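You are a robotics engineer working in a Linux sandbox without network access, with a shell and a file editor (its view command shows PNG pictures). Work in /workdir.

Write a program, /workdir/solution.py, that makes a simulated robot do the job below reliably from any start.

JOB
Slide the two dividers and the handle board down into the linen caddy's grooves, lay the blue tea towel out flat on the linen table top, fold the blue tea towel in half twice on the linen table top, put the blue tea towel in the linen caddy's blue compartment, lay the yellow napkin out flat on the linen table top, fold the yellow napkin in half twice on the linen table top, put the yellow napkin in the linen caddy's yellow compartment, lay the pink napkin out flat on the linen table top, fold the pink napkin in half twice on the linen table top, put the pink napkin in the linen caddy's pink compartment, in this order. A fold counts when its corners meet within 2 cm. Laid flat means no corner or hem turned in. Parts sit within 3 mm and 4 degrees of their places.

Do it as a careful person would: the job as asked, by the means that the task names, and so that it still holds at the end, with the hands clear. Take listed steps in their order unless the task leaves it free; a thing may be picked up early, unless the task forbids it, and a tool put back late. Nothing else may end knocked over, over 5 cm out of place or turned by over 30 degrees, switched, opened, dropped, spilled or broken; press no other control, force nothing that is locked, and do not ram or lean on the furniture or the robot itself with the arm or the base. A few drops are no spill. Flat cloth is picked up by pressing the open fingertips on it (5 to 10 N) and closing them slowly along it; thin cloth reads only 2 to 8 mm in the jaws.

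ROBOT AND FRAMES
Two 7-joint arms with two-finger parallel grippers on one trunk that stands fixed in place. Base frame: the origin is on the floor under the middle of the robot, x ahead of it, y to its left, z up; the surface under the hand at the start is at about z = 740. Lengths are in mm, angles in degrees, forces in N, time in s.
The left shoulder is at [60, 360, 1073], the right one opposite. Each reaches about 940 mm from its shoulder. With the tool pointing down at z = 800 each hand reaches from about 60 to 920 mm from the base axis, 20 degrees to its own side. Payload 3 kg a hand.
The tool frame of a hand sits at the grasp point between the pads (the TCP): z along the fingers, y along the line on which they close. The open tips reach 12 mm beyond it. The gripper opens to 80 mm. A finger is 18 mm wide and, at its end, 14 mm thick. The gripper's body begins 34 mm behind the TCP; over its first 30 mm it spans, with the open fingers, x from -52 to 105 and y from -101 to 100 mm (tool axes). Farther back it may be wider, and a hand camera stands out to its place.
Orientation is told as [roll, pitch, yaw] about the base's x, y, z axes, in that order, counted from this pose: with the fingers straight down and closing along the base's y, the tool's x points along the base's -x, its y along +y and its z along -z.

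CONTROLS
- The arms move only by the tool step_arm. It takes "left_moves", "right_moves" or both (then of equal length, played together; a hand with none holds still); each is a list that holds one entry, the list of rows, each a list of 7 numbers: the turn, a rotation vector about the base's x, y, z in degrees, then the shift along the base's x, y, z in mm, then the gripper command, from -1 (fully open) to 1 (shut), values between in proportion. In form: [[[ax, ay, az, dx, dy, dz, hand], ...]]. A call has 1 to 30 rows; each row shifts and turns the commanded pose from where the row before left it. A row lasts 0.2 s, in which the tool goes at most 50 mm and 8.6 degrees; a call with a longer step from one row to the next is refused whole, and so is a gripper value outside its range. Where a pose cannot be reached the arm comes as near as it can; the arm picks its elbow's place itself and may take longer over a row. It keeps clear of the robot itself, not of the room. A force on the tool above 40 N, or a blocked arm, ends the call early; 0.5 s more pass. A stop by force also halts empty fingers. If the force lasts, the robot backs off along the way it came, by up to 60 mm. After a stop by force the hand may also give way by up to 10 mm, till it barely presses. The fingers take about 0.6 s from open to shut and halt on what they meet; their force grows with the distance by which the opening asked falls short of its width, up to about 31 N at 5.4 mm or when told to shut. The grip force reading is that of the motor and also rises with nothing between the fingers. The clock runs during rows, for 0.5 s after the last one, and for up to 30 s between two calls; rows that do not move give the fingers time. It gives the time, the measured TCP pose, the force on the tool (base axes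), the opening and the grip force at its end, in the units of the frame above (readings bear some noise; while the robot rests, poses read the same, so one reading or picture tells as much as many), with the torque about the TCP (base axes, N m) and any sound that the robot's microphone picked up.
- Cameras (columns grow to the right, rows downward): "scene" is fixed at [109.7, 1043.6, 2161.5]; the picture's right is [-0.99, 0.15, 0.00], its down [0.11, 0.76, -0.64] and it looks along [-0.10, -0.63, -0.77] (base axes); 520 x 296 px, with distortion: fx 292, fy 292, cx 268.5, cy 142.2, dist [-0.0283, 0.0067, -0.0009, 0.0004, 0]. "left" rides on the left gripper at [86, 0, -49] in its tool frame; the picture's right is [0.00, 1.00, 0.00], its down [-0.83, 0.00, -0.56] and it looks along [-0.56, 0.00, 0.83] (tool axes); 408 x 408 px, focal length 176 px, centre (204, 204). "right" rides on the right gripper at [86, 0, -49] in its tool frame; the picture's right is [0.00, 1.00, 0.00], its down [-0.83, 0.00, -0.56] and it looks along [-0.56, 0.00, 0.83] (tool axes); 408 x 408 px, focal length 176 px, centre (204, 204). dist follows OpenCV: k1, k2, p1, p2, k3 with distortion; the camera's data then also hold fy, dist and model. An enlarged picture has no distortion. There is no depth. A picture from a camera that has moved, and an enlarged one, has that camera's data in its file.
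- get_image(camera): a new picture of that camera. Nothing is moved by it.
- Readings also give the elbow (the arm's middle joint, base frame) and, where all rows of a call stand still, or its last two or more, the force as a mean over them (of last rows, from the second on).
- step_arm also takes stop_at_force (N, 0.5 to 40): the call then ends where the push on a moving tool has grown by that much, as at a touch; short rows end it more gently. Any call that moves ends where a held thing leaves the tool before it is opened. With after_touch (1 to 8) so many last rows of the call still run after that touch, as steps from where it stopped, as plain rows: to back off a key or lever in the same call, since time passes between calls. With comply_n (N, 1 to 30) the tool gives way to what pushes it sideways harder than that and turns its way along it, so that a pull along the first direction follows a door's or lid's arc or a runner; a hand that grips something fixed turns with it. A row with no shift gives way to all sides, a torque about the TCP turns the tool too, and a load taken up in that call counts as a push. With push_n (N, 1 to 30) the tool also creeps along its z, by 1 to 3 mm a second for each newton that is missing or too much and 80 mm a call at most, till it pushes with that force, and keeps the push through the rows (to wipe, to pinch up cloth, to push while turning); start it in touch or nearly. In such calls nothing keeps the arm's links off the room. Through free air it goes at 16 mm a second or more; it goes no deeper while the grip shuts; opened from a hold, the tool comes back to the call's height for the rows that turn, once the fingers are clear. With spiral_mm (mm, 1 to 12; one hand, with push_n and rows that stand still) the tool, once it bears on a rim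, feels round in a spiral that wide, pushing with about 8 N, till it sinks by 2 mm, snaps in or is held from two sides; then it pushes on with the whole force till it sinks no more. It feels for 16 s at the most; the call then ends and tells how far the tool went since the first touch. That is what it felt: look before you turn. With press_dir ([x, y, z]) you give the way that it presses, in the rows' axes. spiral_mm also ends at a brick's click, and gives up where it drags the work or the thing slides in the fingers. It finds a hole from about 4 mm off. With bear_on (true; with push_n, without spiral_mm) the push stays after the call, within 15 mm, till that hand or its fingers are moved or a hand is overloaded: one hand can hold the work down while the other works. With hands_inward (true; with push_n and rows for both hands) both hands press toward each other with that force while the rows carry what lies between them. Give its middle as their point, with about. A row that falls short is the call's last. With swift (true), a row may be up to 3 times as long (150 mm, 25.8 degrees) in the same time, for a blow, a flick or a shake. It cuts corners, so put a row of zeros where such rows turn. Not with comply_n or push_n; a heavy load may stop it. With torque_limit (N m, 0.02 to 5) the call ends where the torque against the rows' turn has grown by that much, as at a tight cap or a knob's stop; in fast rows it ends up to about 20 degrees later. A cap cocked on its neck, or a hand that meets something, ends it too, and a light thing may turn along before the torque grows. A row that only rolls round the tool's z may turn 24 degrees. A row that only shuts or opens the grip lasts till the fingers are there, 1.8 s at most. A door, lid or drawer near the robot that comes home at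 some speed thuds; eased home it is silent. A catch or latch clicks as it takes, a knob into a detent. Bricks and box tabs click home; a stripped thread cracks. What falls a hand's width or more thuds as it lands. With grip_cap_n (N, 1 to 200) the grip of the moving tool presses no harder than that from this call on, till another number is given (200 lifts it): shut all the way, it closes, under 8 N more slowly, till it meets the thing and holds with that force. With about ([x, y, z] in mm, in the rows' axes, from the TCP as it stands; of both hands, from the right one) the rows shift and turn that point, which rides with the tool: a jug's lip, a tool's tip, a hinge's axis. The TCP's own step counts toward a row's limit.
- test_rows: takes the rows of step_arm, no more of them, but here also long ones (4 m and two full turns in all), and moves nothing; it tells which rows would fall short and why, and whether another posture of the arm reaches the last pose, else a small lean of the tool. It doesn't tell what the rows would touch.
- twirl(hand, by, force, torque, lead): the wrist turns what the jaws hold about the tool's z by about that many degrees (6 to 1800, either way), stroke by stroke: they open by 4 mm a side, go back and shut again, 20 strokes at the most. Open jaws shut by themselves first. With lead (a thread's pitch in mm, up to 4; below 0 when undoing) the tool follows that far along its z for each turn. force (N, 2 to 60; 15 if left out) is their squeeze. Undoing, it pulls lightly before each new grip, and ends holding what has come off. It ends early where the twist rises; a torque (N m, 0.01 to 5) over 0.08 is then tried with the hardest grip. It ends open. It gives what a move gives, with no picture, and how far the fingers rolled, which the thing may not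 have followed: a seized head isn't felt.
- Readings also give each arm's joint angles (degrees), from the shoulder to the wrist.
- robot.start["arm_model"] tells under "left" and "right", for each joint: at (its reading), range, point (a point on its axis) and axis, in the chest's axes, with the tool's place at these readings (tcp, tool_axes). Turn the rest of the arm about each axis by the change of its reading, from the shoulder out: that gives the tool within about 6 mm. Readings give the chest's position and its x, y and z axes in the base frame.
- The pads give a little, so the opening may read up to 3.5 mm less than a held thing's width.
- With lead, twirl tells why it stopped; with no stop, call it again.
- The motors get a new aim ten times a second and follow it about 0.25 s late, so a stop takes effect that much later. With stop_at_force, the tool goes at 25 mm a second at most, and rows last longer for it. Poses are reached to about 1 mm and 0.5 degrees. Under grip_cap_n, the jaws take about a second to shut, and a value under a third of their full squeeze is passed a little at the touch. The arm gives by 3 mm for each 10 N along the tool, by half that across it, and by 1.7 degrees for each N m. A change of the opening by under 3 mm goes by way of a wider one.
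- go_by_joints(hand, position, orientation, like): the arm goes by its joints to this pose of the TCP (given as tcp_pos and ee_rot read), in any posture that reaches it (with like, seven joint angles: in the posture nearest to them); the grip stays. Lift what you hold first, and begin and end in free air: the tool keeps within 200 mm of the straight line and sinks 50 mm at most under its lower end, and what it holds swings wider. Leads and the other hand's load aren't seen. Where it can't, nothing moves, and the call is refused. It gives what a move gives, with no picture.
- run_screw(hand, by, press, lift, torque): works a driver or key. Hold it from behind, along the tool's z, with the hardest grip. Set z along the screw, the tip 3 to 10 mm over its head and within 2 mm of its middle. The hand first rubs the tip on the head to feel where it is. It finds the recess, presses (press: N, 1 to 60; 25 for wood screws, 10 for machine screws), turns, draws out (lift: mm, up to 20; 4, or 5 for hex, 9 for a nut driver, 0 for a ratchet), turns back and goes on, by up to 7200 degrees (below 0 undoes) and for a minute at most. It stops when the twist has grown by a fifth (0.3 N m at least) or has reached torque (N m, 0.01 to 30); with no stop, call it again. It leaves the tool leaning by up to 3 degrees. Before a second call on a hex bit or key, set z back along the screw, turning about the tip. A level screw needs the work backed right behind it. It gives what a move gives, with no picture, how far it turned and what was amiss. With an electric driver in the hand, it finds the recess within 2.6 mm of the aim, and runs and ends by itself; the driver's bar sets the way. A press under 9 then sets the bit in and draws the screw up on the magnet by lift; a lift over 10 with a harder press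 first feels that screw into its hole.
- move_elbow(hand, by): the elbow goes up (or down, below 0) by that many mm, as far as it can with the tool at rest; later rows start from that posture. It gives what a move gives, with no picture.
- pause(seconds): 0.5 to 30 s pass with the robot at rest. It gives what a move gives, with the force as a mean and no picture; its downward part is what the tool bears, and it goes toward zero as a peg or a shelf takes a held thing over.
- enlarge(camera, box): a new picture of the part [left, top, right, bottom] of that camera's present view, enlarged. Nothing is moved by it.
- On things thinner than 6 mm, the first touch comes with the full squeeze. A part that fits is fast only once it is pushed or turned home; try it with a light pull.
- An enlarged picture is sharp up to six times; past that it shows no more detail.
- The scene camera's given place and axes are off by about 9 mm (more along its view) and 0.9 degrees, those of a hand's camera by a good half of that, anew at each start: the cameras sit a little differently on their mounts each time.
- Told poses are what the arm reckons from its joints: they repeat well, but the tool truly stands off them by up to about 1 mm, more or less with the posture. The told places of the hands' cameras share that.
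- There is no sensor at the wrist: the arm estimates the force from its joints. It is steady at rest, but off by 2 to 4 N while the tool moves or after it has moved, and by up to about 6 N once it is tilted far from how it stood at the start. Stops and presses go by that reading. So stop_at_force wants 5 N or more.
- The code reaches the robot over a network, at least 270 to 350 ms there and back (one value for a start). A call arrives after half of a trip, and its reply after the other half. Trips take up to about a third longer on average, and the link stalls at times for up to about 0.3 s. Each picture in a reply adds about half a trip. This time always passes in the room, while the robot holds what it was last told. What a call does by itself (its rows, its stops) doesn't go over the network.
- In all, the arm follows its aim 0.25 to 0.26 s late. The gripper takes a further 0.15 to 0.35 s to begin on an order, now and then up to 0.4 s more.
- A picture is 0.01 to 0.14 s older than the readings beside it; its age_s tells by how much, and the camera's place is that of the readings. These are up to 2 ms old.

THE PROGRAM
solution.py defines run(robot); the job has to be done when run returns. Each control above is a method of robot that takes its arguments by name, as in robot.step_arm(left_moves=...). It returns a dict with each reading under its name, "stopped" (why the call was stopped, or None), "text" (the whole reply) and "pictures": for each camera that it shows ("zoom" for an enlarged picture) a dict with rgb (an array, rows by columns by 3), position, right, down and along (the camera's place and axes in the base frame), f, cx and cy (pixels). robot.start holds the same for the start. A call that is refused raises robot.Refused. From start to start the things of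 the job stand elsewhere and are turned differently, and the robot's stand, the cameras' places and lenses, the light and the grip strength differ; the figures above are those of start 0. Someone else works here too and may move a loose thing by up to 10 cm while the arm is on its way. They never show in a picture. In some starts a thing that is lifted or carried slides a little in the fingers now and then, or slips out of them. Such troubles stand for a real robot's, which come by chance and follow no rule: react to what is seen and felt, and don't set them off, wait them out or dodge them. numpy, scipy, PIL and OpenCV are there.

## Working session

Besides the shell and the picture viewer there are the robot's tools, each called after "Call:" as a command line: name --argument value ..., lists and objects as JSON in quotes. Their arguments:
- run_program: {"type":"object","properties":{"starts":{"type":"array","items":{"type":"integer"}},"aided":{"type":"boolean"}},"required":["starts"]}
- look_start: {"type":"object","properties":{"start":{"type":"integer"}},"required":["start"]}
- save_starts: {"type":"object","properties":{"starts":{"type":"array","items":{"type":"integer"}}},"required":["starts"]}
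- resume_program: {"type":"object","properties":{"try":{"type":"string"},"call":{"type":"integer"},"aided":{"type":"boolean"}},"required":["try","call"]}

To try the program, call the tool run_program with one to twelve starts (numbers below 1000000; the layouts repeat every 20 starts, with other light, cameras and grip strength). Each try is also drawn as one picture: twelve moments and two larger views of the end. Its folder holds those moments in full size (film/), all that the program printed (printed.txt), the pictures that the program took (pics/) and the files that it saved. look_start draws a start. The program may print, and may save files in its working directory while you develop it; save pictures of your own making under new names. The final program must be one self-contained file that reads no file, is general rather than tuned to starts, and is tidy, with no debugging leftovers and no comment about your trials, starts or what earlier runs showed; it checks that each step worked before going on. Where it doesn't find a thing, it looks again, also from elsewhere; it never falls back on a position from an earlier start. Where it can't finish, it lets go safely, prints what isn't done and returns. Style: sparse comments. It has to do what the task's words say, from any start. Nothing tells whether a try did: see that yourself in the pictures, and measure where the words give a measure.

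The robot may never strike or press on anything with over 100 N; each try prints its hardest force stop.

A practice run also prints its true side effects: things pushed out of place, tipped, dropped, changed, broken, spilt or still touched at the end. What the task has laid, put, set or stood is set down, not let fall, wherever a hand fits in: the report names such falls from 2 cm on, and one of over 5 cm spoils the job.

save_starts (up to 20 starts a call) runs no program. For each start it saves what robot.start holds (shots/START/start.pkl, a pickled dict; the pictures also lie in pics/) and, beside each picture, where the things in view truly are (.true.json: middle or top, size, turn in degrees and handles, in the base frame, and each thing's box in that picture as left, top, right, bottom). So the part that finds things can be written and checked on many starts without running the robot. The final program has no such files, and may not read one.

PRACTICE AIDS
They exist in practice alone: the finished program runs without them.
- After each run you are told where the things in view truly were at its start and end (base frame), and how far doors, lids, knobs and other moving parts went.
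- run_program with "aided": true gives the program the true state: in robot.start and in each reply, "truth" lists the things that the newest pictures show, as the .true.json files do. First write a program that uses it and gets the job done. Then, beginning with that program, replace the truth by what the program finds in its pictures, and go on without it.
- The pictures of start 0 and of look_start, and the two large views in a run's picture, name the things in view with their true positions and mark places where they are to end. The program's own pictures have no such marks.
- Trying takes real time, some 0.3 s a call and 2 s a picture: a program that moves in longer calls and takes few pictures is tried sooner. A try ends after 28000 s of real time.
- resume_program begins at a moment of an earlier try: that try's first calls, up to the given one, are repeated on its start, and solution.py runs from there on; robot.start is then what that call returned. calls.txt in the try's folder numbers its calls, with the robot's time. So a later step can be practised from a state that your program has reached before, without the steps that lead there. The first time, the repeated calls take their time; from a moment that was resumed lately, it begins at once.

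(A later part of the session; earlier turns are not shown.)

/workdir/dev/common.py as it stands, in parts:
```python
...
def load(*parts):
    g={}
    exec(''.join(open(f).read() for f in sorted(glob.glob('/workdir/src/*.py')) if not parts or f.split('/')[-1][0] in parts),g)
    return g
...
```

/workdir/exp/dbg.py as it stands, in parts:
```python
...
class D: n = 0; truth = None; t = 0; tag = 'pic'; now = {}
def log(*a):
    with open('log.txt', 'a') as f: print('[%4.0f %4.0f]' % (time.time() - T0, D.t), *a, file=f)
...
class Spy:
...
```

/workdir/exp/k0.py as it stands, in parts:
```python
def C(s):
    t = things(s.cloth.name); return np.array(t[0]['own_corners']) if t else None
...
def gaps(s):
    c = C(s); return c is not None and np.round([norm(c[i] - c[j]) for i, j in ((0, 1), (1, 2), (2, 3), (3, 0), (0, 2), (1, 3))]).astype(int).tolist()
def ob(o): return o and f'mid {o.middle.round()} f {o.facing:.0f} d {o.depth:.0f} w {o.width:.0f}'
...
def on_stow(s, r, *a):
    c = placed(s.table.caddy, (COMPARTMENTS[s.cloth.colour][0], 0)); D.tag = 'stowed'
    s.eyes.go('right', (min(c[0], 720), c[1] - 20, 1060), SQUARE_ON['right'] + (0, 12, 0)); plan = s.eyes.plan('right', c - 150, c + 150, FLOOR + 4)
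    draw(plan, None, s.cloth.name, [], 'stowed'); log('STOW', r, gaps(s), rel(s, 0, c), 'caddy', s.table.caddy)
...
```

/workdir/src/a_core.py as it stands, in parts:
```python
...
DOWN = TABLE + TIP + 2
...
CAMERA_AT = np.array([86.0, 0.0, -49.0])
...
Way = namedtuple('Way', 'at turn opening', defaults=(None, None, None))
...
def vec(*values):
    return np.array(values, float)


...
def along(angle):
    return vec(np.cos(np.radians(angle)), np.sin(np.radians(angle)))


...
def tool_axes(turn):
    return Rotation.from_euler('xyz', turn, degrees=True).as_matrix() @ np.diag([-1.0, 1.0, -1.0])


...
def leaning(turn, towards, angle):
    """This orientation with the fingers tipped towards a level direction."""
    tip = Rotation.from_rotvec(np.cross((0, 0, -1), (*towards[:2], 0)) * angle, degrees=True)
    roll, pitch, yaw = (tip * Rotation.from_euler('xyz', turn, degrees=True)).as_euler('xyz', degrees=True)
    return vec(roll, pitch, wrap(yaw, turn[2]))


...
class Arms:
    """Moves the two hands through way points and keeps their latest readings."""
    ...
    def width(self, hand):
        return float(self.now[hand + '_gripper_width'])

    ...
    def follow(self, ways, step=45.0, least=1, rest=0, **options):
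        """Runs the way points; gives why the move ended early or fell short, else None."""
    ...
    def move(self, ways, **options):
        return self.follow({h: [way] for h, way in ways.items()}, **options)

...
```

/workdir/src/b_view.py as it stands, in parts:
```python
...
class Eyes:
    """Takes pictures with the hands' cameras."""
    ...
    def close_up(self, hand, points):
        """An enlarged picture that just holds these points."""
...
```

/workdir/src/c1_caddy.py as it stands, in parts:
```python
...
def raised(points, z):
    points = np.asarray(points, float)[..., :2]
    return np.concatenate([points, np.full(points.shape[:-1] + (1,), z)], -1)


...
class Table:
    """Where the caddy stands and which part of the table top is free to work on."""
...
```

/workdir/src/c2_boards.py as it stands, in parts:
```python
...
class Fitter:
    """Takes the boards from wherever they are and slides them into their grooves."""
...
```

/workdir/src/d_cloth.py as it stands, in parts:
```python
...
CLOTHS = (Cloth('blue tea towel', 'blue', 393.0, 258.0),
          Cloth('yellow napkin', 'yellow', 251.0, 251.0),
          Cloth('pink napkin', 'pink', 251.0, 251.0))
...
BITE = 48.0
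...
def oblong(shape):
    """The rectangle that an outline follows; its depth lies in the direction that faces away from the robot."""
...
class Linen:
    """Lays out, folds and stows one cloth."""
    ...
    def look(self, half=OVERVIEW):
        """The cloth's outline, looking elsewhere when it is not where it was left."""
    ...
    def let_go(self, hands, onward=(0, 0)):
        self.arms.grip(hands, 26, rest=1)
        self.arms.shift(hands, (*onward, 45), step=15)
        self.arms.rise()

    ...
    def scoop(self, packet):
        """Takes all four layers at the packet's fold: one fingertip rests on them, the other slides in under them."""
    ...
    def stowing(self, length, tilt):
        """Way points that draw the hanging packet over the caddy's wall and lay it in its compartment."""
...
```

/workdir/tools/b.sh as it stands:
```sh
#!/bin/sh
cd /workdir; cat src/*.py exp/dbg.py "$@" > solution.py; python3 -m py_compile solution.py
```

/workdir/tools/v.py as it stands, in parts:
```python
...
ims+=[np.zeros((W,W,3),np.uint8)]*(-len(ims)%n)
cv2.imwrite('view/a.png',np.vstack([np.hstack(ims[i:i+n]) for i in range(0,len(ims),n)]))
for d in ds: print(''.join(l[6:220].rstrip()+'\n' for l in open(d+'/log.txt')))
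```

```bash
cd /workdir; for s in 160 161 162 164; do echo "== $s"; grep -v "grasp .* no$" runs/040_start$s/log.txt | cut -c13- | cut -c1-260; done
```

```text
== 160
layout 0
STOP stopped in row 3 (right hand): the force on the tool passed its limit at 40 N (the reading ['right_moves'] time_s: 62.6
: [419.6, 569.9, 1081.5]
 [0.2, 0.1, -89.9]
[-0.7, -2.2, 0.6]
rce: [-1.3, 0.09, -0.24]
orque: [0.15, -0.04, -0.13]
_width: 80.0
force: 0.0
ngles: [-12.6, -24.4, -16.4, 141.3, -7.6, 62.2, -114.0]
[-1.8, 369.9, 1393.0]
s: [805.8, -33.2, 825.5]
: [-7.8, 0.1, 89.3]
 [-0.9, -1.7, 5.1]
orce: [2.06, 2.55, 17.08]
torque: [0.06, -0.07, -0.04]
r_width: 0.0
_force: 24.5
angles: [20.2, 66.9, 8.0, 50.6, -12.8, 56.2, -59.9]
 [359.1, -238.1, 1122.1]
 allow a turn about the tool's z of: [190.0, -160.0]
on: [-0.1, -0.2, 1073.1]
[[1.0, 0.0, 0.0002], [0.0, 1.0, 0.0001], [-0.0002, -0.0001, 1.0]]
: 1, the hardest at 40 N
ow 
LANE blue -28 right -270 front 376
look 7 blue area 0.40 open 0.4
 grasp 0.09 262   OK
STOP stopped in row 5 (right hand): the held thing left the tool; the commanded pose is now the ['left_moves', 'right_moves', 'push_n']
 pinch True [('l', 2.6, -166, 758), ('r', 8.6, 13, 758)] [(8, 754.8), (8, 754.7)]
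 spread
 taut 249 [2.6, 3.2]
look 9 blue area 0.49 open 0.47
 grasp 0.74 213  edge OK
 pinch True [('l', 2.6, -40, 755), ('r', 3.2, 139, 755)] [(8, 755.1), (8, 754.2)]
 spread
 taut 172 [2.6, 3.2]
look 10 blue area 0.49 open 0.47
 grasp 0.65 164  edge OK
 pinch True [('l', 2.6, -80, 754), ('r', 2.2, 99, 754)] [(7, 754.3), (9, 753.1)]
 spread
 taut 141 [2.6, 2.2]
REACH left  (row 2: the arm would meet the other arm; short by 9.0 mm and 0.0 degrees) [738.4, 9.0, 789.1]
look 11 blue area 0.56 open 0.55
 grasp 0.21 174   OK
 pinch False [('l', 0.0, -115, 755), ('r', 2.6, 64, 754)] [(6, 754.2), (7, 753.3)]
look 12 blue area 0.57 open 0.57
 grasp 0.24 157   OK
 pinch True [('l', 2.6, -112, 755), ('r', 2.6, 67, 755)] [(5, 754.3), (7, 754.4)]
 spread
 taut 324 [2.6, 2.6]
look 13 blue area 0.86 open 0.87
 grasp 2.98 395 whole edge OK
 pinch True [('l', 2.6, -90, 755), ('r', 2.6, 89, 755)] [(8, 754.4), (5, 753.5)]
 smooth
 taut 362 [2.6, 2.6]
look 14 blue area 1.00 open 1.0
FLAT mid [543. -25.] f -2 d 257 w 395 [260. 394. 255. 395.] [-5. -8. -3. -4.] true [388, 251, 390, 255, 466, 462] [[127, 198, 1], [128, -190, 1], [-123, -195, 1], [-128, 195, 1]]
 pinch True [('l', 2.6, -92, 754), ('r', 2.6, 87, 754)] [(7, 754.2), (6, 753.3)]
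look 15 blue area 0.51 open 0.51
FOLD mid [535. -27.] f 7 d 129 w 399 true [393, 3, 392, 4, 395, 390] [[-61, 200, 1], [-56, -193, 6], [-58, -195, 8], [-63, 197, 2]]
fold1 True
 pinch True [('l', 6.1, -172, 756), ('r', 4.2, 7, 756)] [(7, 756.0), (7, 756.3)]
look 16 blue area 0.26 open 0.26
FOLD mid [560.  -2.] f 0 d 201 w 135 true [33, 40, 9, 4, 12, 36] [[-92, -65, 2], [-104, -33, 1], [-80, -66, 1], [-89, -67, 3]]
fold2 True
scoop True 6.4
STOW True [52, 40, 17, 2, 15, 53] [[-71, 73, 11], [-26, 99, 9], [-64, 86, 9], [-71, 71, 12]] caddy [ 675.8 -396.5   -0.3]
END
== 161
layout 1
LANE blue 49 right -217 front 274
look 7 blue area 0.40 open 0.4
 grasp 0.23 249   OK
STOP stopped in row 6 (left hand): the held thing left the tool; the commanded pose is now the  ['left_moves', 'right_moves', 'push_n']
 pinch True [('l', 3.2, -69, 756), ('r', 4.0, 110, 755)] [(8, 754.9), (7, 754.5)]
 spread
 taut 287 [2.9, 4.0]
look 8 blue area 0.71 open 0.71
 grasp 1.54 277 whole edge OK
 pinch True [('l', 2.5, -100, 755), ('r', 2.5, 79, 755)] [(7, 754.6), (6, 754.5)]
 smooth
 taut 284 [2.5, 2.5]
look 9 blue area 0.98 open 1.0
FLAT mid [442.  41.] f -0 d 255 w 390 [257. 387. 253. 393.] [-4.  1. -2. -3.] true [392, 252, 385, 259, 470, 460] [[-126, 199, 3], [-124, -193, 1], [128, -197, 8], [133, 188, 1]]
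 pinch True [('l', 1.8, -90, 755), ('r', 2.5, 89, 754)] [(11, 754.2), (5, 754.0)]
look 10 blue area 0.49 open 0.49
FOLD mid [465.  46.] f 8 d 126 w 395 true [395, 14, 393, 25, 403, 385] [[-56, 202, 4], [-58, -193, 7], [-49, -201, 1], [-33, 192, 1]]
fold1 True
 pinch True [('l', 13.0, -171, 757), ('r', 4.0, 8, 758)] [(8, 756.3), (7, 756.9)]
REACH right (row 5: the arm would meet the other arm; short by 4.0 mm and 0.0 degrees) [422.7, 40.0, 870.7]
 put_down
REACH right (row 1: the arm would meet the other arm; short by 27.0 mm and 0.0 degrees) [424.5, 39.7, 879.1]
STOP stopped in row 2 (left hand): the arm was blocked (arm near the other arm); the commanded  ['left_moves', 'right_moves']
REACH left  (row 2: the arm would meet the other arm; short by 7.0 mm and 4.0 degrees) [502.5, 54.8, 911.1]
REACH right (row 2: the arm would meet the other arm; short by 7.0 mm and 4.0 degrees) [424.6, 37.6, 885.1]
REACH right (row 3: the arm would meet the other arm; short by 10.0 mm and 0.0 degrees) [425.1, 37.4, 919.5]
fold2 False
REACH right (row 1: the arm would meet the other arm; short by 34.0 mm and 6.0 degrees) [424.6, 31.4, 921.0]
REACH right (row 1: the arm would meet the other arm; short by 35.0 mm and 0.0 degrees) [424.9, 31.3, 925.9]
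look 11 blue area 0.18 open 0.18
 grasp 0.1 173   OK
 pinch True [('l', 8.3, -142, 757), ('r', 3.6, 37, 757)] [(7, 756.2), (7, 755.6)]
 spread
 taut 161 [3.2, 3.2]
look 13 blue area 0.35 open 0.34
 grasp 0.05 221   OK
 pinch False [('l', 0.0, -94, 756), ('r', 2.2, 85, 756)] [(8, 755.6), (5, 754.9)]
look 14 blue area 0.35 open 0.35
 grasp 0.09 213   OK
 pinch False [('l', 1.8, -93, 756), ('r', 0.0, 86, 755)] [(8, 755.5), (7, 755.0)]
look 15 blue area 0.35 open 0.35
 grasp 0.14 215   OK
 pinch True [('l', 2.2, -96, 756), ('r', 2.2, 83, 755)] [(8, 755.5), (8, 754.8)]
 spread
 taut 420 [2.2, 1.8]
look 16 blue area 0.52 open 0.52
 grasp 1.08 180  edge OK
 pinch True [('l', 2.9, -49, 755), ('r', 2.5, 130, 754)] [(8, 754.4), (7, 754.0)]
 spread
 taut 167 [2.9, 2.5]
look 17 blue area 0.90 open 0.9
 grasp 2.06 321 whole edge OK
 pinch True [('l', 2.5, -2, 756), ('r', 2.5, 177, 754)] [(1, 754.6), (6, 754.1)]
 smooth
 taut 305 [2.5, 2.2]
look 18 blue area 0.91 open 0.92
not flat mid [426.  33.] f 2 d 257 w 359 [258. 357. 256. 361.] [-2. -1. -1. -5.] true [326, 258, 327, 255, 415, 415] [[-126, 179, 1], [-129, -147, 1], [130, -148, 1], [129, 179, 1]]
 grasp 2.01 265 whole edge OK
 pinch True [('l', 2.5, -87, 755), ('r', 2.5, 92, 754)] [(8, 754.5), (8, 754.1)]
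 smooth
 taut 275 [2.5, 2.5]
FAILED too long
END
== 162
layout 2
LANE blue 0 right -320 front 324
look 7 blue area 0.41 open 0.4
 grasp 0.22 252   OK
 pinch True [('l', 2.9, -69, 756), ('r', 3.2, 110, 756)] [(8, 755.2), (6, 755.0)]
 spread
 taut 298 [2.9, 2.9]
look 8 blue area 0.78 open 0.78
 grasp 2.36 384 whole edge OK
 pinch True [('l', 2.6, -97, 755), ('r', 2.6, 82, 755)] [(6, 755.1), (6, 754.3)]
 smooth
 taut 362 [2.6, 2.6]
look 9 blue area 0.99 open 1.0
not flat mid [492.  -4.] f 0 d 256 w 392 [257. 388. 255. 396.] [-3. -2. -9. -5.] true [390, 254, 372, 238, 465, 441] [[-123, 196, 7], [-124, -194, 3], [130, -195, 1], [114, 177, 1]]
 grasp 1.96 312 whole edge OK
 pinch True [('l', 2.6, -88, 755), ('r', 2.6, 91, 755)] [(8, 755.1), (6, 754.4)]
 smooth
 taut 316 [2.6, 2.6]
look 10 blue area 1.00 open 0.99
FLAT mid [478.   3.] f 0 d 258 w 392 [260. 391. 256. 392.] [-6. -1. -3. -8.] true [388, 256, 380, 245, 465, 452] [[129, 196, 1], [131, -192, 1], [-125, -193, 2], [-116, 187, 12]]
 pinch True [('l', 2.2, -89, 756), ('r', 2.2, 90, 755)] [(7, 755.2), (7, 754.1)]
look 11 blue area 0.50 open 0.51
FOLD mid [481.   1.] f 8 d 129 w 398 true [396, 2, 384, 19, 398, 382] [[-48, 201, 1], [-57, -195, 2], [-57, -197, 3], [-49, 187, 14]]
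fold1 True
 pinch True [('l', 3.8, -172, 757), ('r', 4.5, 7, 757)] [(8, 756.3), (7, 757.0)]
look 12 blue area 0.26 open 0.26
FOLD mid [516.  -1.] f 1 d 198 w 135 true [17, 9, 20, 17, 12, 25] [[-89, -67, 6], [-96, -52, 2], [-88, -56, 1], [-78, -62, 17]]
fold2 True
scoop True 8.6
STOW True [2, 7, 30, 24, 6, 23] [[-53, 92, 12], [-54, 90, 11], [-55, 97, 9], [-51, 73, 26]] caddy [ 625.8 -445.8    0. ]
END
== 164
layout 4
LANE blue -83 right -366 front 323
look 7 blue area 0.41 open 0.41
 grasp 0.15 236   OK
STOP stopped in row 6 (left hand): the held thing left the tool; the commanded pose is now the  ['left_moves', 'right_moves', 'push_n']
 pinch True [('l', 2.7, -17, 759), ('r', 2.3, 162, 759)] [(7, 755.7), (6, 755.8)]
 spread
 taut 232 [2.7, 2.3]
look 9 blue area 0.66 open 0.66
 grasp 1.26 226  edge OK
 pinch True [('l', 2.3, -102, 754), ('r', 2.7, 77, 755)] [(6, 753.8), (5, 754.3)]
 spread
 taut 211 [2.3, 2.7]
look 10 blue area 0.91 open 0.88
 grasp 2.03 292 whole edge OK
 pinch True [('l', 2.3, 0, 754), ('r', 2.3, 179, 755)] [(8, 753.9), (6, 754.5)]
 smooth
 taut 274 [2.3, 2.3]
STOP stopped in row 3 (left hand): the force on the tool passed its limit at 40 N (the readings ['left_moves', 'right_moves', 'push_n'] time_s: 193.9
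: [474.3, 73.2, 753.9]
 [-0.1, 2.4, -90.1]
[-2.1, 0.2, 4.8]
orque: [-0.1, -0.06, 0.2]
_width: 20.3
force: 0.0
ngles: [24.2, 30.3, 8.5, 132.5, -19.0, 19.8, -40.5]
[265.1, 255.0, 1304.0]
s: [474.5, -239.3, 754.4]
: [-0.1, 3.0, 89.6]
 [-1.5, 0.6, 4.3]
torque: [0.09, -0.27, -0.06]
r_width: 19.5
_force: 0.0
angles: [-10.0, 26.3, 19.3, 143.8, -45.4, 16.1, -37.9]
 [272.0, -369.8, 1322.0]
allow a turn about the tool's z of: [200.0, -220.0]
 allow a turn about the tool's z of: [240.0, -190.0]
on: [0.9, -0.1, 1073.0]
[[1.0, 0.0001, -0.0008], [-0.0001, 1.0, 0.0001], [0.0008, -0.0001, 1.0]]
: 1, the hardest at 40 N
ow 3 (left 
look 11 blue area 0.67 open 0.7
not flat mid [ 419. -113.] f -0 d 190 w 357 [193. 363. 188. 352.] [-0. -8. -2. -0.] true [330, 201, 319, 217, 386, 385] [[91, -152, 3], [92, 178, 3], [-98, 177, -63], [-116, -141, -60]]
 grasp 2.03 276 whole edge OK
 pinch True [('l', 2.3, -90, 754), ('r', 2.7, 89, 755)] [(6, 753.8), (6, 754.4)]
 smooth
 taut 278 [2.3, 2.7]
look 12 blue area 0.91 open 0.92
not flat mid [461. -79.] f 1 d 258 w 358 [257. 358. 259. 358.] [-1. -0. -2. -6.] true [326, 256, 325, 256, 417, 411] [[-128, -148, 1], [-123, 178, 1], [133, 177, 1], [128, -148, 1]]
 grasp 2.0 259 whole edge OK
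 pinch True [('l', 2.3, -89, 754), ('r', 2.3, 90, 755)] [(5, 753.9), (7, 754.1)]
 smooth
 taut 263 [2.3, 2.3]
look 13 blue area 0.89 open 0.89
not flat mid [ 474. -101.] f 2 d 254 w 384 [249. 396. 260. 372.] [-74.  -5.   1.  -7.] true [390, 257, 327, 160, 469, 328] [[128, -201, 3], [127, 189, 6], [-131, 190, 1], [-5, -111, 2]]
 grasp 2.47 392 whole edge OK
 pinch True [('l', 2.7, -87, 754), ('r', 2.3, 92, 754)] [(7, 753.7), (8, 754.2)]
 smooth
 taut 363 [2.7, 2.3]
look 14 blue area 1.00 open 1.0
FLAT mid [474. -80.] f 2 d 258 w 395 [258. 396. 259. 393.] [-4. -2. -4. -3.] true [388, 256, 394, 256, 469, 467] [[-129, -194, 1], [-126, 194, 1], [130, 196, 1], [127, -198, 1]]
 pinch True [('l', 2.3, -87, 754), ('r', 2.3, 92, 754)] [(8, 753.5), (11, 754.1)]
look 15 blue area 0.51 open 0.52
FOLD mid [494. -80.] f 8 d 131 w 399 true [391, 6, 397, 5, 395, 392] [[-63, -197, 1], [-62, 194, 1], [-57, 198, 1], [-58, -198, 1]]
fold1 True
STOP stopped in row 9 (left hand): the held thing left the tool; the commanded pose is now the  ['left_moves', 'right_moves', 'push_n']
 pinch True [('l', 6.2, -171, 758), ('r', 4.3, 8, 760)] [(8, 755.6), (7, 757.3)]
look 16 blue area 0.25 open 0.25
FOLD mid [513. -24.] f 5 d 192 w 133 true [9, 9, 14, 12, 8, 21] [[-88, -60, 1], [-84, -68, 2], [-93, -65, 2], [-97, -52, 1]]
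fold2 True
STOP stopped in row 15 (right hand): the held thing left the tool; the commanded pose is now th ['right_moves']
scoop True 9.0
STOW True [7, 3, 5, 3, 8, 4] [[-58, 80, 9], [-63, 77, 13], [-65, 78, 11], [-60, 78, 10]] caddy [ 625.4 -493.2    0.4]
END
```

```bash
cd /workdir; for s in 165 169 170 173; do echo "== $s"; grep -v "grasp .* no$" runs/040_start$s/log.txt | grep '^\[' | cut -c7- | cut -c1-230 | sed 's/the commanded pose.*//; s/stopped in row//'; done
```

```text
== 165
   0] layout 5
  68] LANE blue 100 right -166 front 376
  71] look 7 blue area 0.41 open 0.41
  74]  grasp 0.27 251   OK
  93]  pinch True [('l', 3.1, -69, 755), ('r', 3.6, 110, 755)] [(6, 754.3), (7, 755.0)]
  93]  spread
 101]  taut 290 [3.1, 3.6]
 117] look 8 blue area 0.71 open 0.71
 117]  grasp 1.54 300 whole edge OK
 136]  pinch True [('l', 2.4, -99, 755), ('r', 2.6, 80, 755)] [(8, 754.0), (8, 754.6)]
 136]  smooth
 142]  taut 295 [2.4, 2.6]
 167] look 9 blue area 0.99 open 1.0
 167] FLAT mid [543.  88.] f 1 d 257 w 391 [257. 387. 256. 395.] [-3. -4. -3. -4.] true [393, 253, 379, 259, 464, 462] [[-124, 197, 4], [-126, -196, 1], [127, -193, 2], [135, 186, 1]]
 188]  pinch True [('l', 1.9, -88, 754), ('r', 2.6, 91, 754)] [(5, 754.1), (6, 754.0)]
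 205] look 10 blue area 0.50 open 0.5
 205] FOLD mid [530.  99.] f 9 d 129 w 399 true [394, 7, 392, 12, 398, 389] [[-54, 199, 4], [-62, -195, 3], [-56, -199, 3], [-44, 193, 1]]
 205] fold1 True
 227]  pinch True [('l', 4.1, -170, 757), ('r', 4.2, 9, 758)] [(8, 756.1), (6, 756.9)]
 247] look 11 blue area 0.26 open 0.25
 247] FOLD mid [568.  40.] f -2 d 204 w 132 true [14, 21, 8, 13, 20, 14] [[-95, -66, 11], [-86, -62, 1], [-103, -50, 1], [-97, -55, 4]]
 247] fold2 True
 269] scoop True 8.3
 290] STOW True [59, 49, 15, 28, 16, 39] [[-71, 69, 11], [-13, 77, 9], [-62, 82, 9], [-50, 86, 17]] caddy [ 677.6 -293.5    0.5]
 290] END
== 169
   0] layout 9
  63] LANE blue 146 right -120 front 222
  66] look 7 blue area 0.40 open 0.41
  69]  grasp 0.32 134  edge OK
  86]  pinch True [('l', 3.8, -41, 755), ('r', 3.1, 138, 754)] [(5, 754.5), (7, 754.0)]
  86]  spread
  92]  taut 138 [3.8, 3.1]
 107] look 8 blue area 0.52 open 0.52
 110]  grasp 0.71 182  edge OK
 132]  pinch True [('l', 2.4, -109, 755), ('r', 1.8, 70, 756)] [(12, 754.5), (7, 755.2)]
 132]  spread
 138]  taut 156 [2.4, 1.8]
 157] look 9 blue area 0.59 open 0.59
 160]  grasp 0.51 153  edge OK
 176]  pinch True [('l', 2.4, -97, 755), ('r', 2.8, 82, 754)] [(8, 754.3), (5, 754.1)]
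 176]  spread
 181]  taut 150 [2.4, 2.8]
 197] look 10 blue area 0.49 open 0.48
 202]  grasp 0.19 193   OK
 222]  pinch True [('l', 2.4, -85, 755), ('r', 2.4, 94, 754)] [(16, 754.2), (3, 754.1)]
 222]  spread
 232]  taut 411 [2.4, 2.4]
 246] look 11 blue area 0.53 open 0.53
 246]  grasp 0.9 175  edge OK
 266]  pinch True [('l', 2.4, -25, 756), ('r', 3.1, 154, 756)] [(5, 755.4), (7, 754.8)]
 266]  spread
 271]  taut 154 [2.4, 2.8]
 289] look 13 blue area 0.76 open 0.76
 295]  grasp 1.99 320 whole edge OK
 300] REACH right (row 13: the arm would meet the other arm; short by 44.0 mm and 6.0 degrees) [285.3, 114.4, 894.0]
 300]  NO TOUCH [(array([540.6, 194.2, 882.8]), array([554.7, 206.7, 754. ]), np.float64(-0.9)), (array([285.3, 114.4, 894. ]), array([256.4, 192.6, 754. ]), np.float64(-1.7))]
 307] look 15 blue area 0.76 open 0.76
 307]  grasp 1.36 320 whole edge OK
 312] REACH right (row 13: the arm would meet the other arm; short by 42.0 mm and 6.0 degrees) [297.1, 118.2, 895.1]
 312]  NO TOUCH [(array([553.9, 195.8, 883.6]), array([569. , 206.3, 754. ]), np.float64(-0.3)), (array([297.1, 118.2, 895.1]), array([270.7, 194.9, 754. ]), np.float64(-1.4))]
 319] look 17 blue area 0.76 open 0.76
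 323]  grasp 0.98 320 whole edge OK
 330] REACH right (row 13: the arm would meet the other arm; short by 41.0 mm and 6.0 degrees) [288.0, 105.0, 894.8]
 330]  NO TOUCH [(array([527.2, 196.9, 884. ]), array([539.3, 206.7, 754. ]), np.float64(-0.1)), (array([288. , 105. , 894.8]), array([260.8, 179.3, 754. ]), np.float64(-0.6))]
 336] look 19 blue area 0.76 open 0.76
 340]  grasp 0.36 205  edge OK
 362]  pinch False [('l', 0.0, -175, 756), ('r', 0.0, 4, 756)] [(5, 755.5), (6, 754.6)]
 372] look 21 blue area 0.77 open 0.78
 375]  grasp 0.29 167  edge OK
 387] STOP  4 (left hand): the force on the tool passed its limit at 40 N (the readings ['left_moves', 'right_moves', 'push_n'] time_s: 387.0
 394] STOP  4 (left hand): the force on the tool passed its limit at 40 N (the readings ['left_moves', 'right_moves', 'push_n'] time_s: 393.7
 395] STOP  3 (left hand): the force on the tool passed its limit at 40 N (the readings ['left_moves', 'right_moves', 'push_n'] time_s: 395.2
 401]  pinch False [('l', 0.0, -81, 757), ('r', 0.0, 98, 758)] [(29, 754.0), (4, 754.3)]
 410] REACH left  (row 2: joint 4 at its end (1 is at the shoulder); short by 8.0 mm and 0.0 degrees) [273.1, 223.2, 874.1]
 415] look 23 blue area 0.77 open 0.78
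 420]  grasp 0.25 294  edge OK
 427] REACH right (row 12: the arm would meet the other arm; short by 34.0 mm and 6.0 degrees) [301.2, -6.7, 880.4]
 427]  NO TOUCH [(array([533.3,  54.3, 863.5]), array([538.6,  55. , 754. ]), np.float64(-0.4)), (array([301.2,  -6.7, 880.4]), array([285.7,  22.1, 754. ]), np.float64(-2.4))]
 433] look 25 blue area 0.77 open 0.78
 433]  grasp 0.19 200  edge OK
 442] REACH left  (row 2: joint 4 at its end (1 is at the shoulder); short by 26.0 mm and 0.0 degrees) [275.1, 178.7, 807.7]
 442]  NO TOUCH [(array([275.1, 178.7, 807.7]), array([274.9, 181. , 754. ]), np.float64(0.4)), (array([310. ,  13.3, 782. ]), array([309.8,  12.2, 754. ]), np.float64(-1.7))]
 448] REACH left  (row 2: the arm would meet the robot's body; short by 35.0 mm and 0.0 degrees) [273.5, 218.3, 921.7]
 453] look 27 blue area 0.78 open 0.78
 457]  trail
 479]  pinch True [('l', 2.4, -95, 755)] [(6, 753.8)]
 497] FAILED too long
 497] END
== 170
   0] layout 10
  35] STOP  7 (right hand): the held thing left the tool; 
  54] STOP  2 (right hand): the force on the tool passed its limit at 40 N (the reading ['right_moves'] time_s: 54.5
  63] LANE blue 0 right -270 front 424
  67] look 7 blue area 0.41 open 0.41
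  67]  grasp 0.16 135   OK
  85]  pinch True [('l', 2.5, -107, 755), ('r', 3.1, 72, 757)] [(8, 755.1), (7, 756.0)]
  85]  spread
  92]  taut 139 [2.5, 3.1]
 101] STOP  28 (left hand): the arm was blocked (arm near the other arm); the commanded ['left_moves', 'right_moves']
 101] REACH left  (row 28: the arm would meet the other arm; short by 14.0 mm and 0.0 degrees) [750.0, 70.7, 795.8]
 101] REACH right (row 28: the arm would meet the other arm; short by 14.0 mm and 0.0 degrees) [749.3, -70.4, 796.7]
 109] look 8 blue area 0.52 open 0.51
 115]  grasp 0.31 228   OK
 131]  pinch True [('l', 3.0, -93, 756), ('r', 2.6, 86, 755)] [(7, 755.3), (8, 754.6)]
 131]  spread
 136]  taut 197 [3.0, 2.6]
 156] REACH right (row 1: the arm is stretched; short by 12.0 mm and 0.0 degrees) [650.9, 55.4, 1143.5]
 156] look 10 blue area 0.52 open 0.52
 156]  grasp 0.08 235   OK
 170] STOP  4 (left hand): the held thing left the tool; 
 172]  pinch True [('l', 4.4, -97, 759), ('r', 2.3, 52, 757)] [(6, 754.4), (5, 754.7)]
 172]  spread
 179]  taut 235 [4.2, 2.2]
 197] REACH right (row 1: the arm is stretched; short by 5.0 mm and 0.0 degrees) [655.9, 49.0, 1144.5]
 197] look 12 blue area 0.48 open 0.47
 200]  grasp 0.51 208  edge OK
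 221]  pinch True [('l', 2.3, -67, 756), ('r', 2.2, 112, 755)] [(7, 755.8), (7, 754.6)]
 221]  spread
 230]  taut 350 [2.3, 2.2]
 244] look 13 blue area 0.84 open 0.84
 244]  grasp 3.23 396 whole edge OK
 268]  pinch True [('l', 2.5, -95, 754), ('r', 2.7, 84, 755)] [(7, 754.2), (8, 754.6)]
 268]  smooth
 273]  taut 363 [2.5, 2.7]
 298] look 14 blue area 1.00 open 1.0
 298] FLAT mid [594.   0.] f -1 d 256 w 394 [258. 395. 255. 393.] [-2. -1. -2. -4.] true [388, 253, 393, 255, 466, 465] [[-124, 195, 7], [-122, -194, 3], [131, -196, 7], [131, 197, 1]]
 316]  pinch True [('l', 2.3, -90, 754), ('r', 2.3, 89, 756)] [(7, 754.1), (8, 754.3)]
 334] look 15 blue area 0.50 open 0.51
 334] FOLD mid [583. -10.] f 8 d 128 w 397 true [388, 10, 393, 10, 387, 394] [[-58, 192, 9], [-48, -196, 10], [-53, -195, 1], [-59, 198, 1]]
 334] fold1 True
 356]  pinch True [('l', 4.0, -172, 756), ('r', 4.2, 7, 758)] [(8, 755.9), (7, 757.2)]
 378] look 16 blue area 0.27 open 0.28
 378] FOLD mid [610.   2.] f -2 d 213 w 134 true [8, 7, 35, 35, 3, 38] [[-85, -66, 8], [-81, -67, 1], [-86, -68, 6], [-108, -40, 2]]
 378] fold2 True
 399] scoop True 11.2
 420] STOW True [28, 39, 23, 53, 35, 45] [[-85, 62, 15], [-58, 56, 9], [-69, 93, 13], [-47, 99, 13]] caddy [ 724.7 -396.7   -0.3]
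 420] END
== 173
   0] layout 13
  48] STOP  19 (right hand): the held thing left the tool; 
  64] LANE blue 121 right -118 front 325
  68] look 7 blue area 0.41 open 0.41
  68]  grasp 0.26 250   OK
  85]  pinch True [('l', 2.9, -70, 756), ('r', 2.5, 109, 755)] [(9, 754.5), (7, 754.7)]
  85]  spread
  92]  taut 296 [2.7, 2.5]
 105] look 8 blue area 0.79 open 0.78
 105]  grasp 2.52 391 whole edge OK
 120]  pinch True [('l', 2.5, -99, 755), ('r', 2.7, 80, 755)] [(5, 754.1), (8, 754.1)]
 120]  smooth
 125]  taut 363 [2.5, 2.7]
 147] look 9 blue area 0.99 open 0.99
 147] FLAT mid [493. 121.] f -0 d 256 w 392 [256. 386. 257. 397.] [-3.  1. -1. -5.] true [392, 255, 385, 255, 466, 463] [[-123, 197, 6], [-125, -195, 2], [130, -195, 7], [132, 190, 1]]
 164]  pinch True [('l', 2.5, -90, 755), ('r', 2.5, 89, 755)] [(6, 753.9), (5, 754.0)]
 180] look 10 blue area 0.50 open 0.51
 180] FOLD mid [485. 119.] f 9 d 128 w 397 true [391, 12, 394, 8, 394, 391] [[-58, 195, 8], [-48, -195, 5], [-59, -199, 1], [-55, 196, 1]]
 180] fold1 True
 200]  pinch True [('l', 5.8, -170, 757), ('r', 6.0, 9, 758)] [(6, 756.1), (7, 757.0)]
 204] REACH right (row 8: the arm would meet the other arm; short by 18.0 mm and 0.0 degrees) [443.4, 111.8, 926.9]
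 204]  put_down
 205] REACH right (row 1: the arm would meet the other arm; short by 7.0 mm and 0.0 degrees) [442.8, 111.9, 932.5]
 207] REACH right (row 1: the arm would meet the other arm; short by 5.0 mm and 4.0 degrees) [445.3, 109.6, 935.4]
 210] REACH right (row 2: the arm would meet the other arm; short by 11.0 mm and 0.0 degrees) [445.1, 109.9, 954.2]
 210] fold2 False
 212] REACH right (row 1: the arm would meet the other arm; short by 41.0 mm and 7.0 degrees) [444.6, 106.6, 955.0]
 213] REACH right (row 1: the arm would meet the other arm; short by 15.0 mm and 0.0 degrees) [445.1, 106.9, 982.5]
 221] look 11 blue area 0.17 open 0.17
 224]  grasp 0.13 154   OK
 242]  pinch True [('l', 3.8, -82, 756), ('r', 11.1, 97, 755)] [(5, 755.1), (7, 754.5)]
 242]  spread
 251]  taut 234 [3.6, 10.7]
 266] look 12 blue area 0.43 open 0.42
 266]  grasp 0.42 177  edge OK
 287]  pinch True [('l', 2.5, -92, 756), ('r', 2.2, 87, 756)] [(8, 755.1), (8, 754.9)]
 287]  spread
 292]  taut 158 [2.5, 2.4]
 306] look 13 blue area 0.56 open 0.55
 306]  grasp 0.3 142   OK
 329]  pinch True [('l', 2.7, -115, 755), ('r', 2.1, 64, 756)] [(8, 754.0), (10, 755.3)]
 329]  spread
 339]  taut 350 [2.5, 1.9]
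 353] look 14 blue area 0.84 open 0.85
 355]  grasp 0.81 182  edge OK
 381]  pinch True [('l', 2.5, -184, 755), ('r', 2.7, -4, 755)] [(7, 754.8), (8, 755.0)]
 381]  spread
 387]  taut 161 [2.5, 2.9]
 402] look 15 blue area 0.91 open 0.91
 402]  grasp 1.96 313 whole edge OK
 423]  pinch True [('l', 2.5, -179, 754), ('r', 2.7, 0, 755)] [(8, 753.9), (6, 754.2)]
 423]  smooth
 429]  taut 299 [2.5, 2.7]
 453] look 16 blue area 0.92 open 0.92
 453] not flat mid [475. 133.] f -2 d 258 w 363 [258. 363. 258. 363.] [ -4.  -1. -10.  -2.] true [328, 254, 372, 217, 419, 422] [[-126, 150, 1], [-124, -178, 4], [130, -182, 3], [87, 187, 16]]
 457]  grasp 1.91 240 whole edge OK
 475]  pinch True [('l', 2.5, -90, 754), ('r', 2.2, 89, 754)] [(7, 753.9), (6, 754.1)]
 475]  smooth
 480]  taut 243 [2.5, 2.4]
 502] FAILED too long
 502] END
```

```bash
cd /workdir; cat > tools/last.py <<'E'
import sys, glob, cv2, numpy as np
# last.py 'glob' H n : the last n v*.png of each run, one row per run, same scale
dirs = sorted(glob.glob(sys.argv[1])); S = float(sys.argv[2]); n = int(sys.argv[3])
rows = []
for d in dirs:
    ims = [cv2.imread(f) for f in sorted(glob.glob(d + '/v*.png'))[-n:]]
    ims = [cv2.resize(i, None, fx=S, fy=S, interpolation=cv2.INTER_AREA) for i in ims]
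    if not ims: continue
    h = max(i.shape[0] for i in ims)
    r = np.hstack([np.pad(i, ((0, h - i.shape[0]), (0, 3), (0, 0))) for i in ims]); cv2.putText(r, d[-3:], (2, h - 6), 0, .6, (0, 255, 255), 2); rows.append(r)
w = max(r.shape[1] for r in rows)
cv2.imwrite('view/a.png', np.vstack([np.pad(r, ((0, 3), (0, w - r.shape[1]), (0, 0))) for r in rows]))
E
python3 - <<'E'
import subprocess
E
mkdir -p /tmp/sel; rm -rf /tmp/sel/*; for s in 160 162 164 165 170; do ln -s /workdir/runs/040_start$s /tmp/sel/s$s; done; python3 tools/last.py '/tmp/sel/s*' 0.75 4
```

```text
(no output)
```

View /workdir/view/a.png

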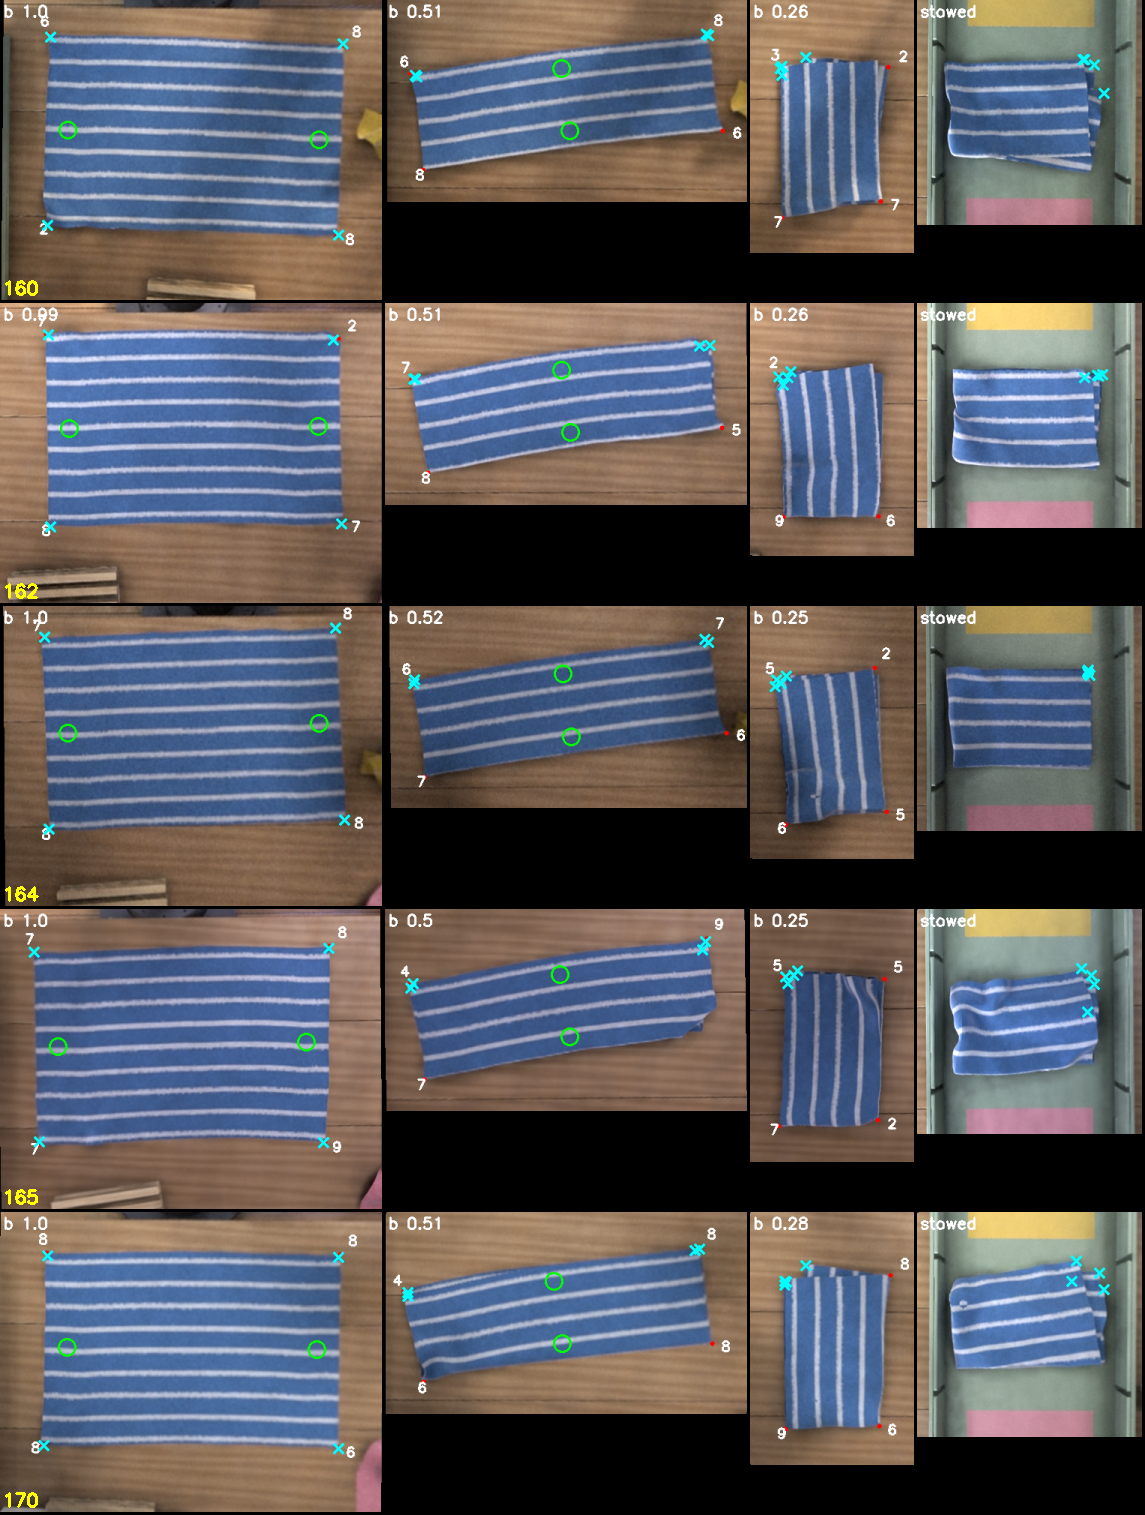

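```bash
cd /workdir; cat exp/k1.py; tail -32 runs/040_start165/calls.txt | cut -c1-150; ls runs/040_start165 | head -50
```

```text
def run(robot):
    robot = Spy(robot); D.cap = 1e9; a = Arms(robot); e = Eyes(robot, a)
    a.rise(1000); Table.find_caddy = lambda s: vec(626, -395, 0)
    T = Table(a, e); T.holder = vec(674 + 51, -62, 0); F = Fitter(a, e, T); e.wood = dict(right=vec(.17, -.17), left=vec(.21, -.21)); T.filled = ['blue']
    L = Linen(CLOTHS[2], a, e, T, F.obstacles); L.lane = 0; L.place = vec(500, 0)
    sh = L.look(); L.is_flat(sh)
    strip = L.fold_once(oblong(sh)); packet = strip and L.fold_again(strip)
    if packet: L.stow(packet)
83 213.2 s step_arm
84 216.3 s step_arm
85 218.0 s step_arm
86 219.6 s step_arm
87 224.7 s step_arm
88 226.7 s step_arm
89 232.0 s step_arm
90 237.8 s step_arm
91 239.5 s step_arm
92 241.2 s step_arm
93 242.6 s step_arm
94 244.2 s step_arm
95 247.1 s step_arm
96 247.6 s enlarge
97 251.3 s step_arm
98 251.6 s get_image
99 252.3 s test_rows
100 255.7 s step_arm
101 257.7 s step_arm
102 259.1 s step_arm
103 261.2 s step_arm
104 262.9 s step_arm
105 267.3 s step_arm
106 268.8 s step_arm
107 272.6 s step_arm
108 276.4 s step_arm
109 282.0 s step_arm
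110 283.8 s step_arm
111 285.5 s step_arm
112 286.6 s step_arm
113 290.1 s step_arm
114 290.6 s enlarge
cal.pkl
calls.txt
film
film.png
log.txt
p001_pic.pkl
p002_pic.pkl
p003_pic.pkl
p004_pic.pkl
p005_pic.pkl
p006_lane.pkl
p007_look.pkl
p008_look.pkl
p009_look.pkl
p010_look.pkl
p011_look.pkl
p012_look.pkl
p013_stowed.pkl
pics
printed.txt
solution.py
v007.png
v008.png
v009.png
v010.png
v011.png
v013.png
```

```bash
cd /workdir; cat > tools/res.py <<'E'
import sys, pickle, glob, numpy as np, re
# res.py runs... : writes exp/cal.py with the calibration of these runs, picked by the nearest caddy/robot state
out = []
for d in sys.argv[1:]:
    c = pickle.load(open(d + '/cal.pkl', 'rb')); txt = open(d + '/log.txt').read()
    lane = int(re.findall(r'LANE \w+ (-?\d+)', txt)[-1])
    out.append(dict(mount={h: np.round(v, 3).tolist() for h, v in c['mount'].items()}, wood={h: np.round(v, 3).tolist() for h, v in c['wood'].items()}, caddy=np.round(c['caddy'], 2).tolist(), front=float(c['front']), holder=np.round(c['holder'], 1).tolist(), lane=lane))
open('exp/cal.py', 'w').write('CAL = %r\n' % out + '''
def setup(robot, which, index=0):
    c = CAL[index]; a = Arms(robot); e = Eyes(robot, a); D.cap = 1e9
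    e.mount = {h: np.array(v) for h, v in c['mount'].items()}; e.wood = {h: np.array(v) for h, v in c['wood'].items()}
    T = Table.__new__(Table); T.arms, T.eyes, T.filled, T.holder, T.caddy, T.front = a, e, [], np.array(c['holder']), np.array(c['caddy']), c['front']; T.back = T.front + 325
    F = Fitter(a, e, T); L = Linen(CLOTHS[which], a, e, T, F.obstacles); L.lane = c['lane']; L.left = L.lane + 230; L.place = vec(T.front + 170, L.lane)
    return a, e, T, F, L
def snap(e, hand, points, name):
    v = e.close_up(hand, points); cv2.imwrite('s%03d_%s.png' % (D.n, name), np.ascontiguousarray(v.rgb[..., ::-1])); return v
''')
E
python3 tools/res.py runs/040_start165
cat > exp/m1.py <<'E'
def run(robot):
    robot = Spy(robot); a, e, T, F, L = setup(robot, 0)
    L.place = vec(568, 40); packet = oblong(L.look(vec(170, 110)))
    log('packet', ob(packet), gaps(L))
    route = L.stowing(packet.depth, 0); hang = packet.depth - BITE / 2
    L.scoop(packet)
    at, back = a.at('right'), -along(packet.facing) * hang
    cam = vec(at[0] - 60, at[1] + 330, 900)
    def see(name, cam=None):
        p = a.at('right'); pts = [p + (x, 0, z) for x in (-110, 110) for z in (20, -210)]
        if cam is not None:
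            turn = leaning(vec(0, 15, -90), vec(0, -1), 45); a.move({'left': Way(cam - tool_axes(turn) @ CAMERA_AT, turn)})
        snap(e, 'left', pts, name); c = C(L); log(name, a.width('right'), a.at('right'), gaps(L), c is not None and (c - a.at('right')).round().tolist())
    see('scooped', cam)
    a.follow({'right': [Way(raised(at[:2] + back * part, DOWN + z)) for part, z in ((0.25, hang / 2), (0.7, hang), (0.7, hang + 60))]}, step=20)
    see('lifted')
    a.move({'right': route[0]}, step=25, rest=2)
    see('over', vec(route[0].at[0], route[0].at[1] + 330, 950))
    for i, w in enumerate(route[1:]):
        a.move({'right': w}, step=15); see('comb%d' % i)
    L.let_go(['right'], -along(T.caddy[2] + 90) * 15)
    on_stow(L, True)
E
tools/b.sh exp/k0.py exp/cal.py exp/m1.py
```

```text
(no output)
```

Call:
resume_program --try "040_start165" --call 96 --aided true

```text
start 165: the program ran to its end; ended at 298 s after 29 calls; force stops 0; side effects: ln divider0 on the floor; ln divider1 on the floor; picture: runs/041_start165/film.png
truly, at the start (base frame, mm): caddy handle board middle [824.0, -4.0, 780.0], turned -82.0 degrees; white divider middle [749.0, -14.0, 765.0], turned -82.0 degrees; white divider middle [786.0, -9.0, 765.0], turned -82.0 degrees; blue tea towel middle [600.0, 107.0, 756.0], its own corners [[565.0, 161.0, 741.0], [482.0, 69.0, 741.0], [678.0, 65.0, 741.0], [622.0, 233.0, 741.0]], 41% lying open; linen table top top [724.0, 89.0, 740.0], turned -90.0 degrees; linen caddy's blue compartment top [676.0, -295.0, 748.0], turned -90.0 degrees; yellow napkin middle [511.0, 472.0, 757.0], its own corners [[441.0, 556.0, 744.0], [425.0, 431.0, 741.0], [553.0, 402.0, 741.0], [628.0, 495.0, 741.0]], 29% lying open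; linen caddy's yellow compartment top [510.0, -295.0, 748.0], turned -90.0 degrees; pink napkin middle [764.0, 453.0, 756.0], its own corners [[762.0, 580.0, 741.0], [782.0, 491.0, 741.0], [805.0, 321.0, 741.0], [705.0, 458.0, 744.0]], 39% lying open; linen caddy's pink compartment top [842.0, -295.0, 748.0], turned -90.0 degrees; linen caddy middle [676.0, -295.0, 779.0], turned -90.0 degrees; slotted holder middle [786.0, -9.0, 748.0], turned -82.0 degrees
truly, at the end (base frame, mm): caddy handle board middle [821.0, -1.0, 780.0], turned -82.0 degrees; white divider middle [421.0, -589.0, 3.0], turned -90.0 degrees; white divider middle [322.0, -598.0, 3.0], turned -93.0 degrees; blue tea towel middle [669.0, -293.0, 757.0], its own corners [[594.0, -214.0, 750.0], [660.0, -210.0, 758.0], [623.0, -190.0, 749.0], [611.0, -206.0, 750.0]], 26% lying open; linen table top top [724.0, 89.0, 740.0], turned -90.0 degrees; linen caddy's blue compartment top [676.0, -295.0, 748.0], turned -90.0 degrees; yellow napkin middle [511.0, 472.0, 757.0], its own corners [[441.0, 556.0, 744.0], [425.0, 431.0, 741.0], [553.0, 402.0, 741.0], [628.0, 495.0, 741.0]], 29% lying open; linen caddy's yellow compartment top [510.0, -295.0, 748.0], turned -90.0 degrees; pink napkin middle [764.0, 453.0, 756.0], its own corners [[762.0, 580.0, 741.0], [782.0, 491.0, 741.0], [805.0, 321.0, 741.0], [705.0, 458.0, 744.0]], 39% lying open; linen caddy's pink compartment top [842.0, -295.0, 748.0], turned -90.0 degrees; linen caddy middle [676.0, -295.0, 779.0], turned -90.0 degrees; slotted holder middle [789.0, -7.0, 748.0], turned -82.0 degrees
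```

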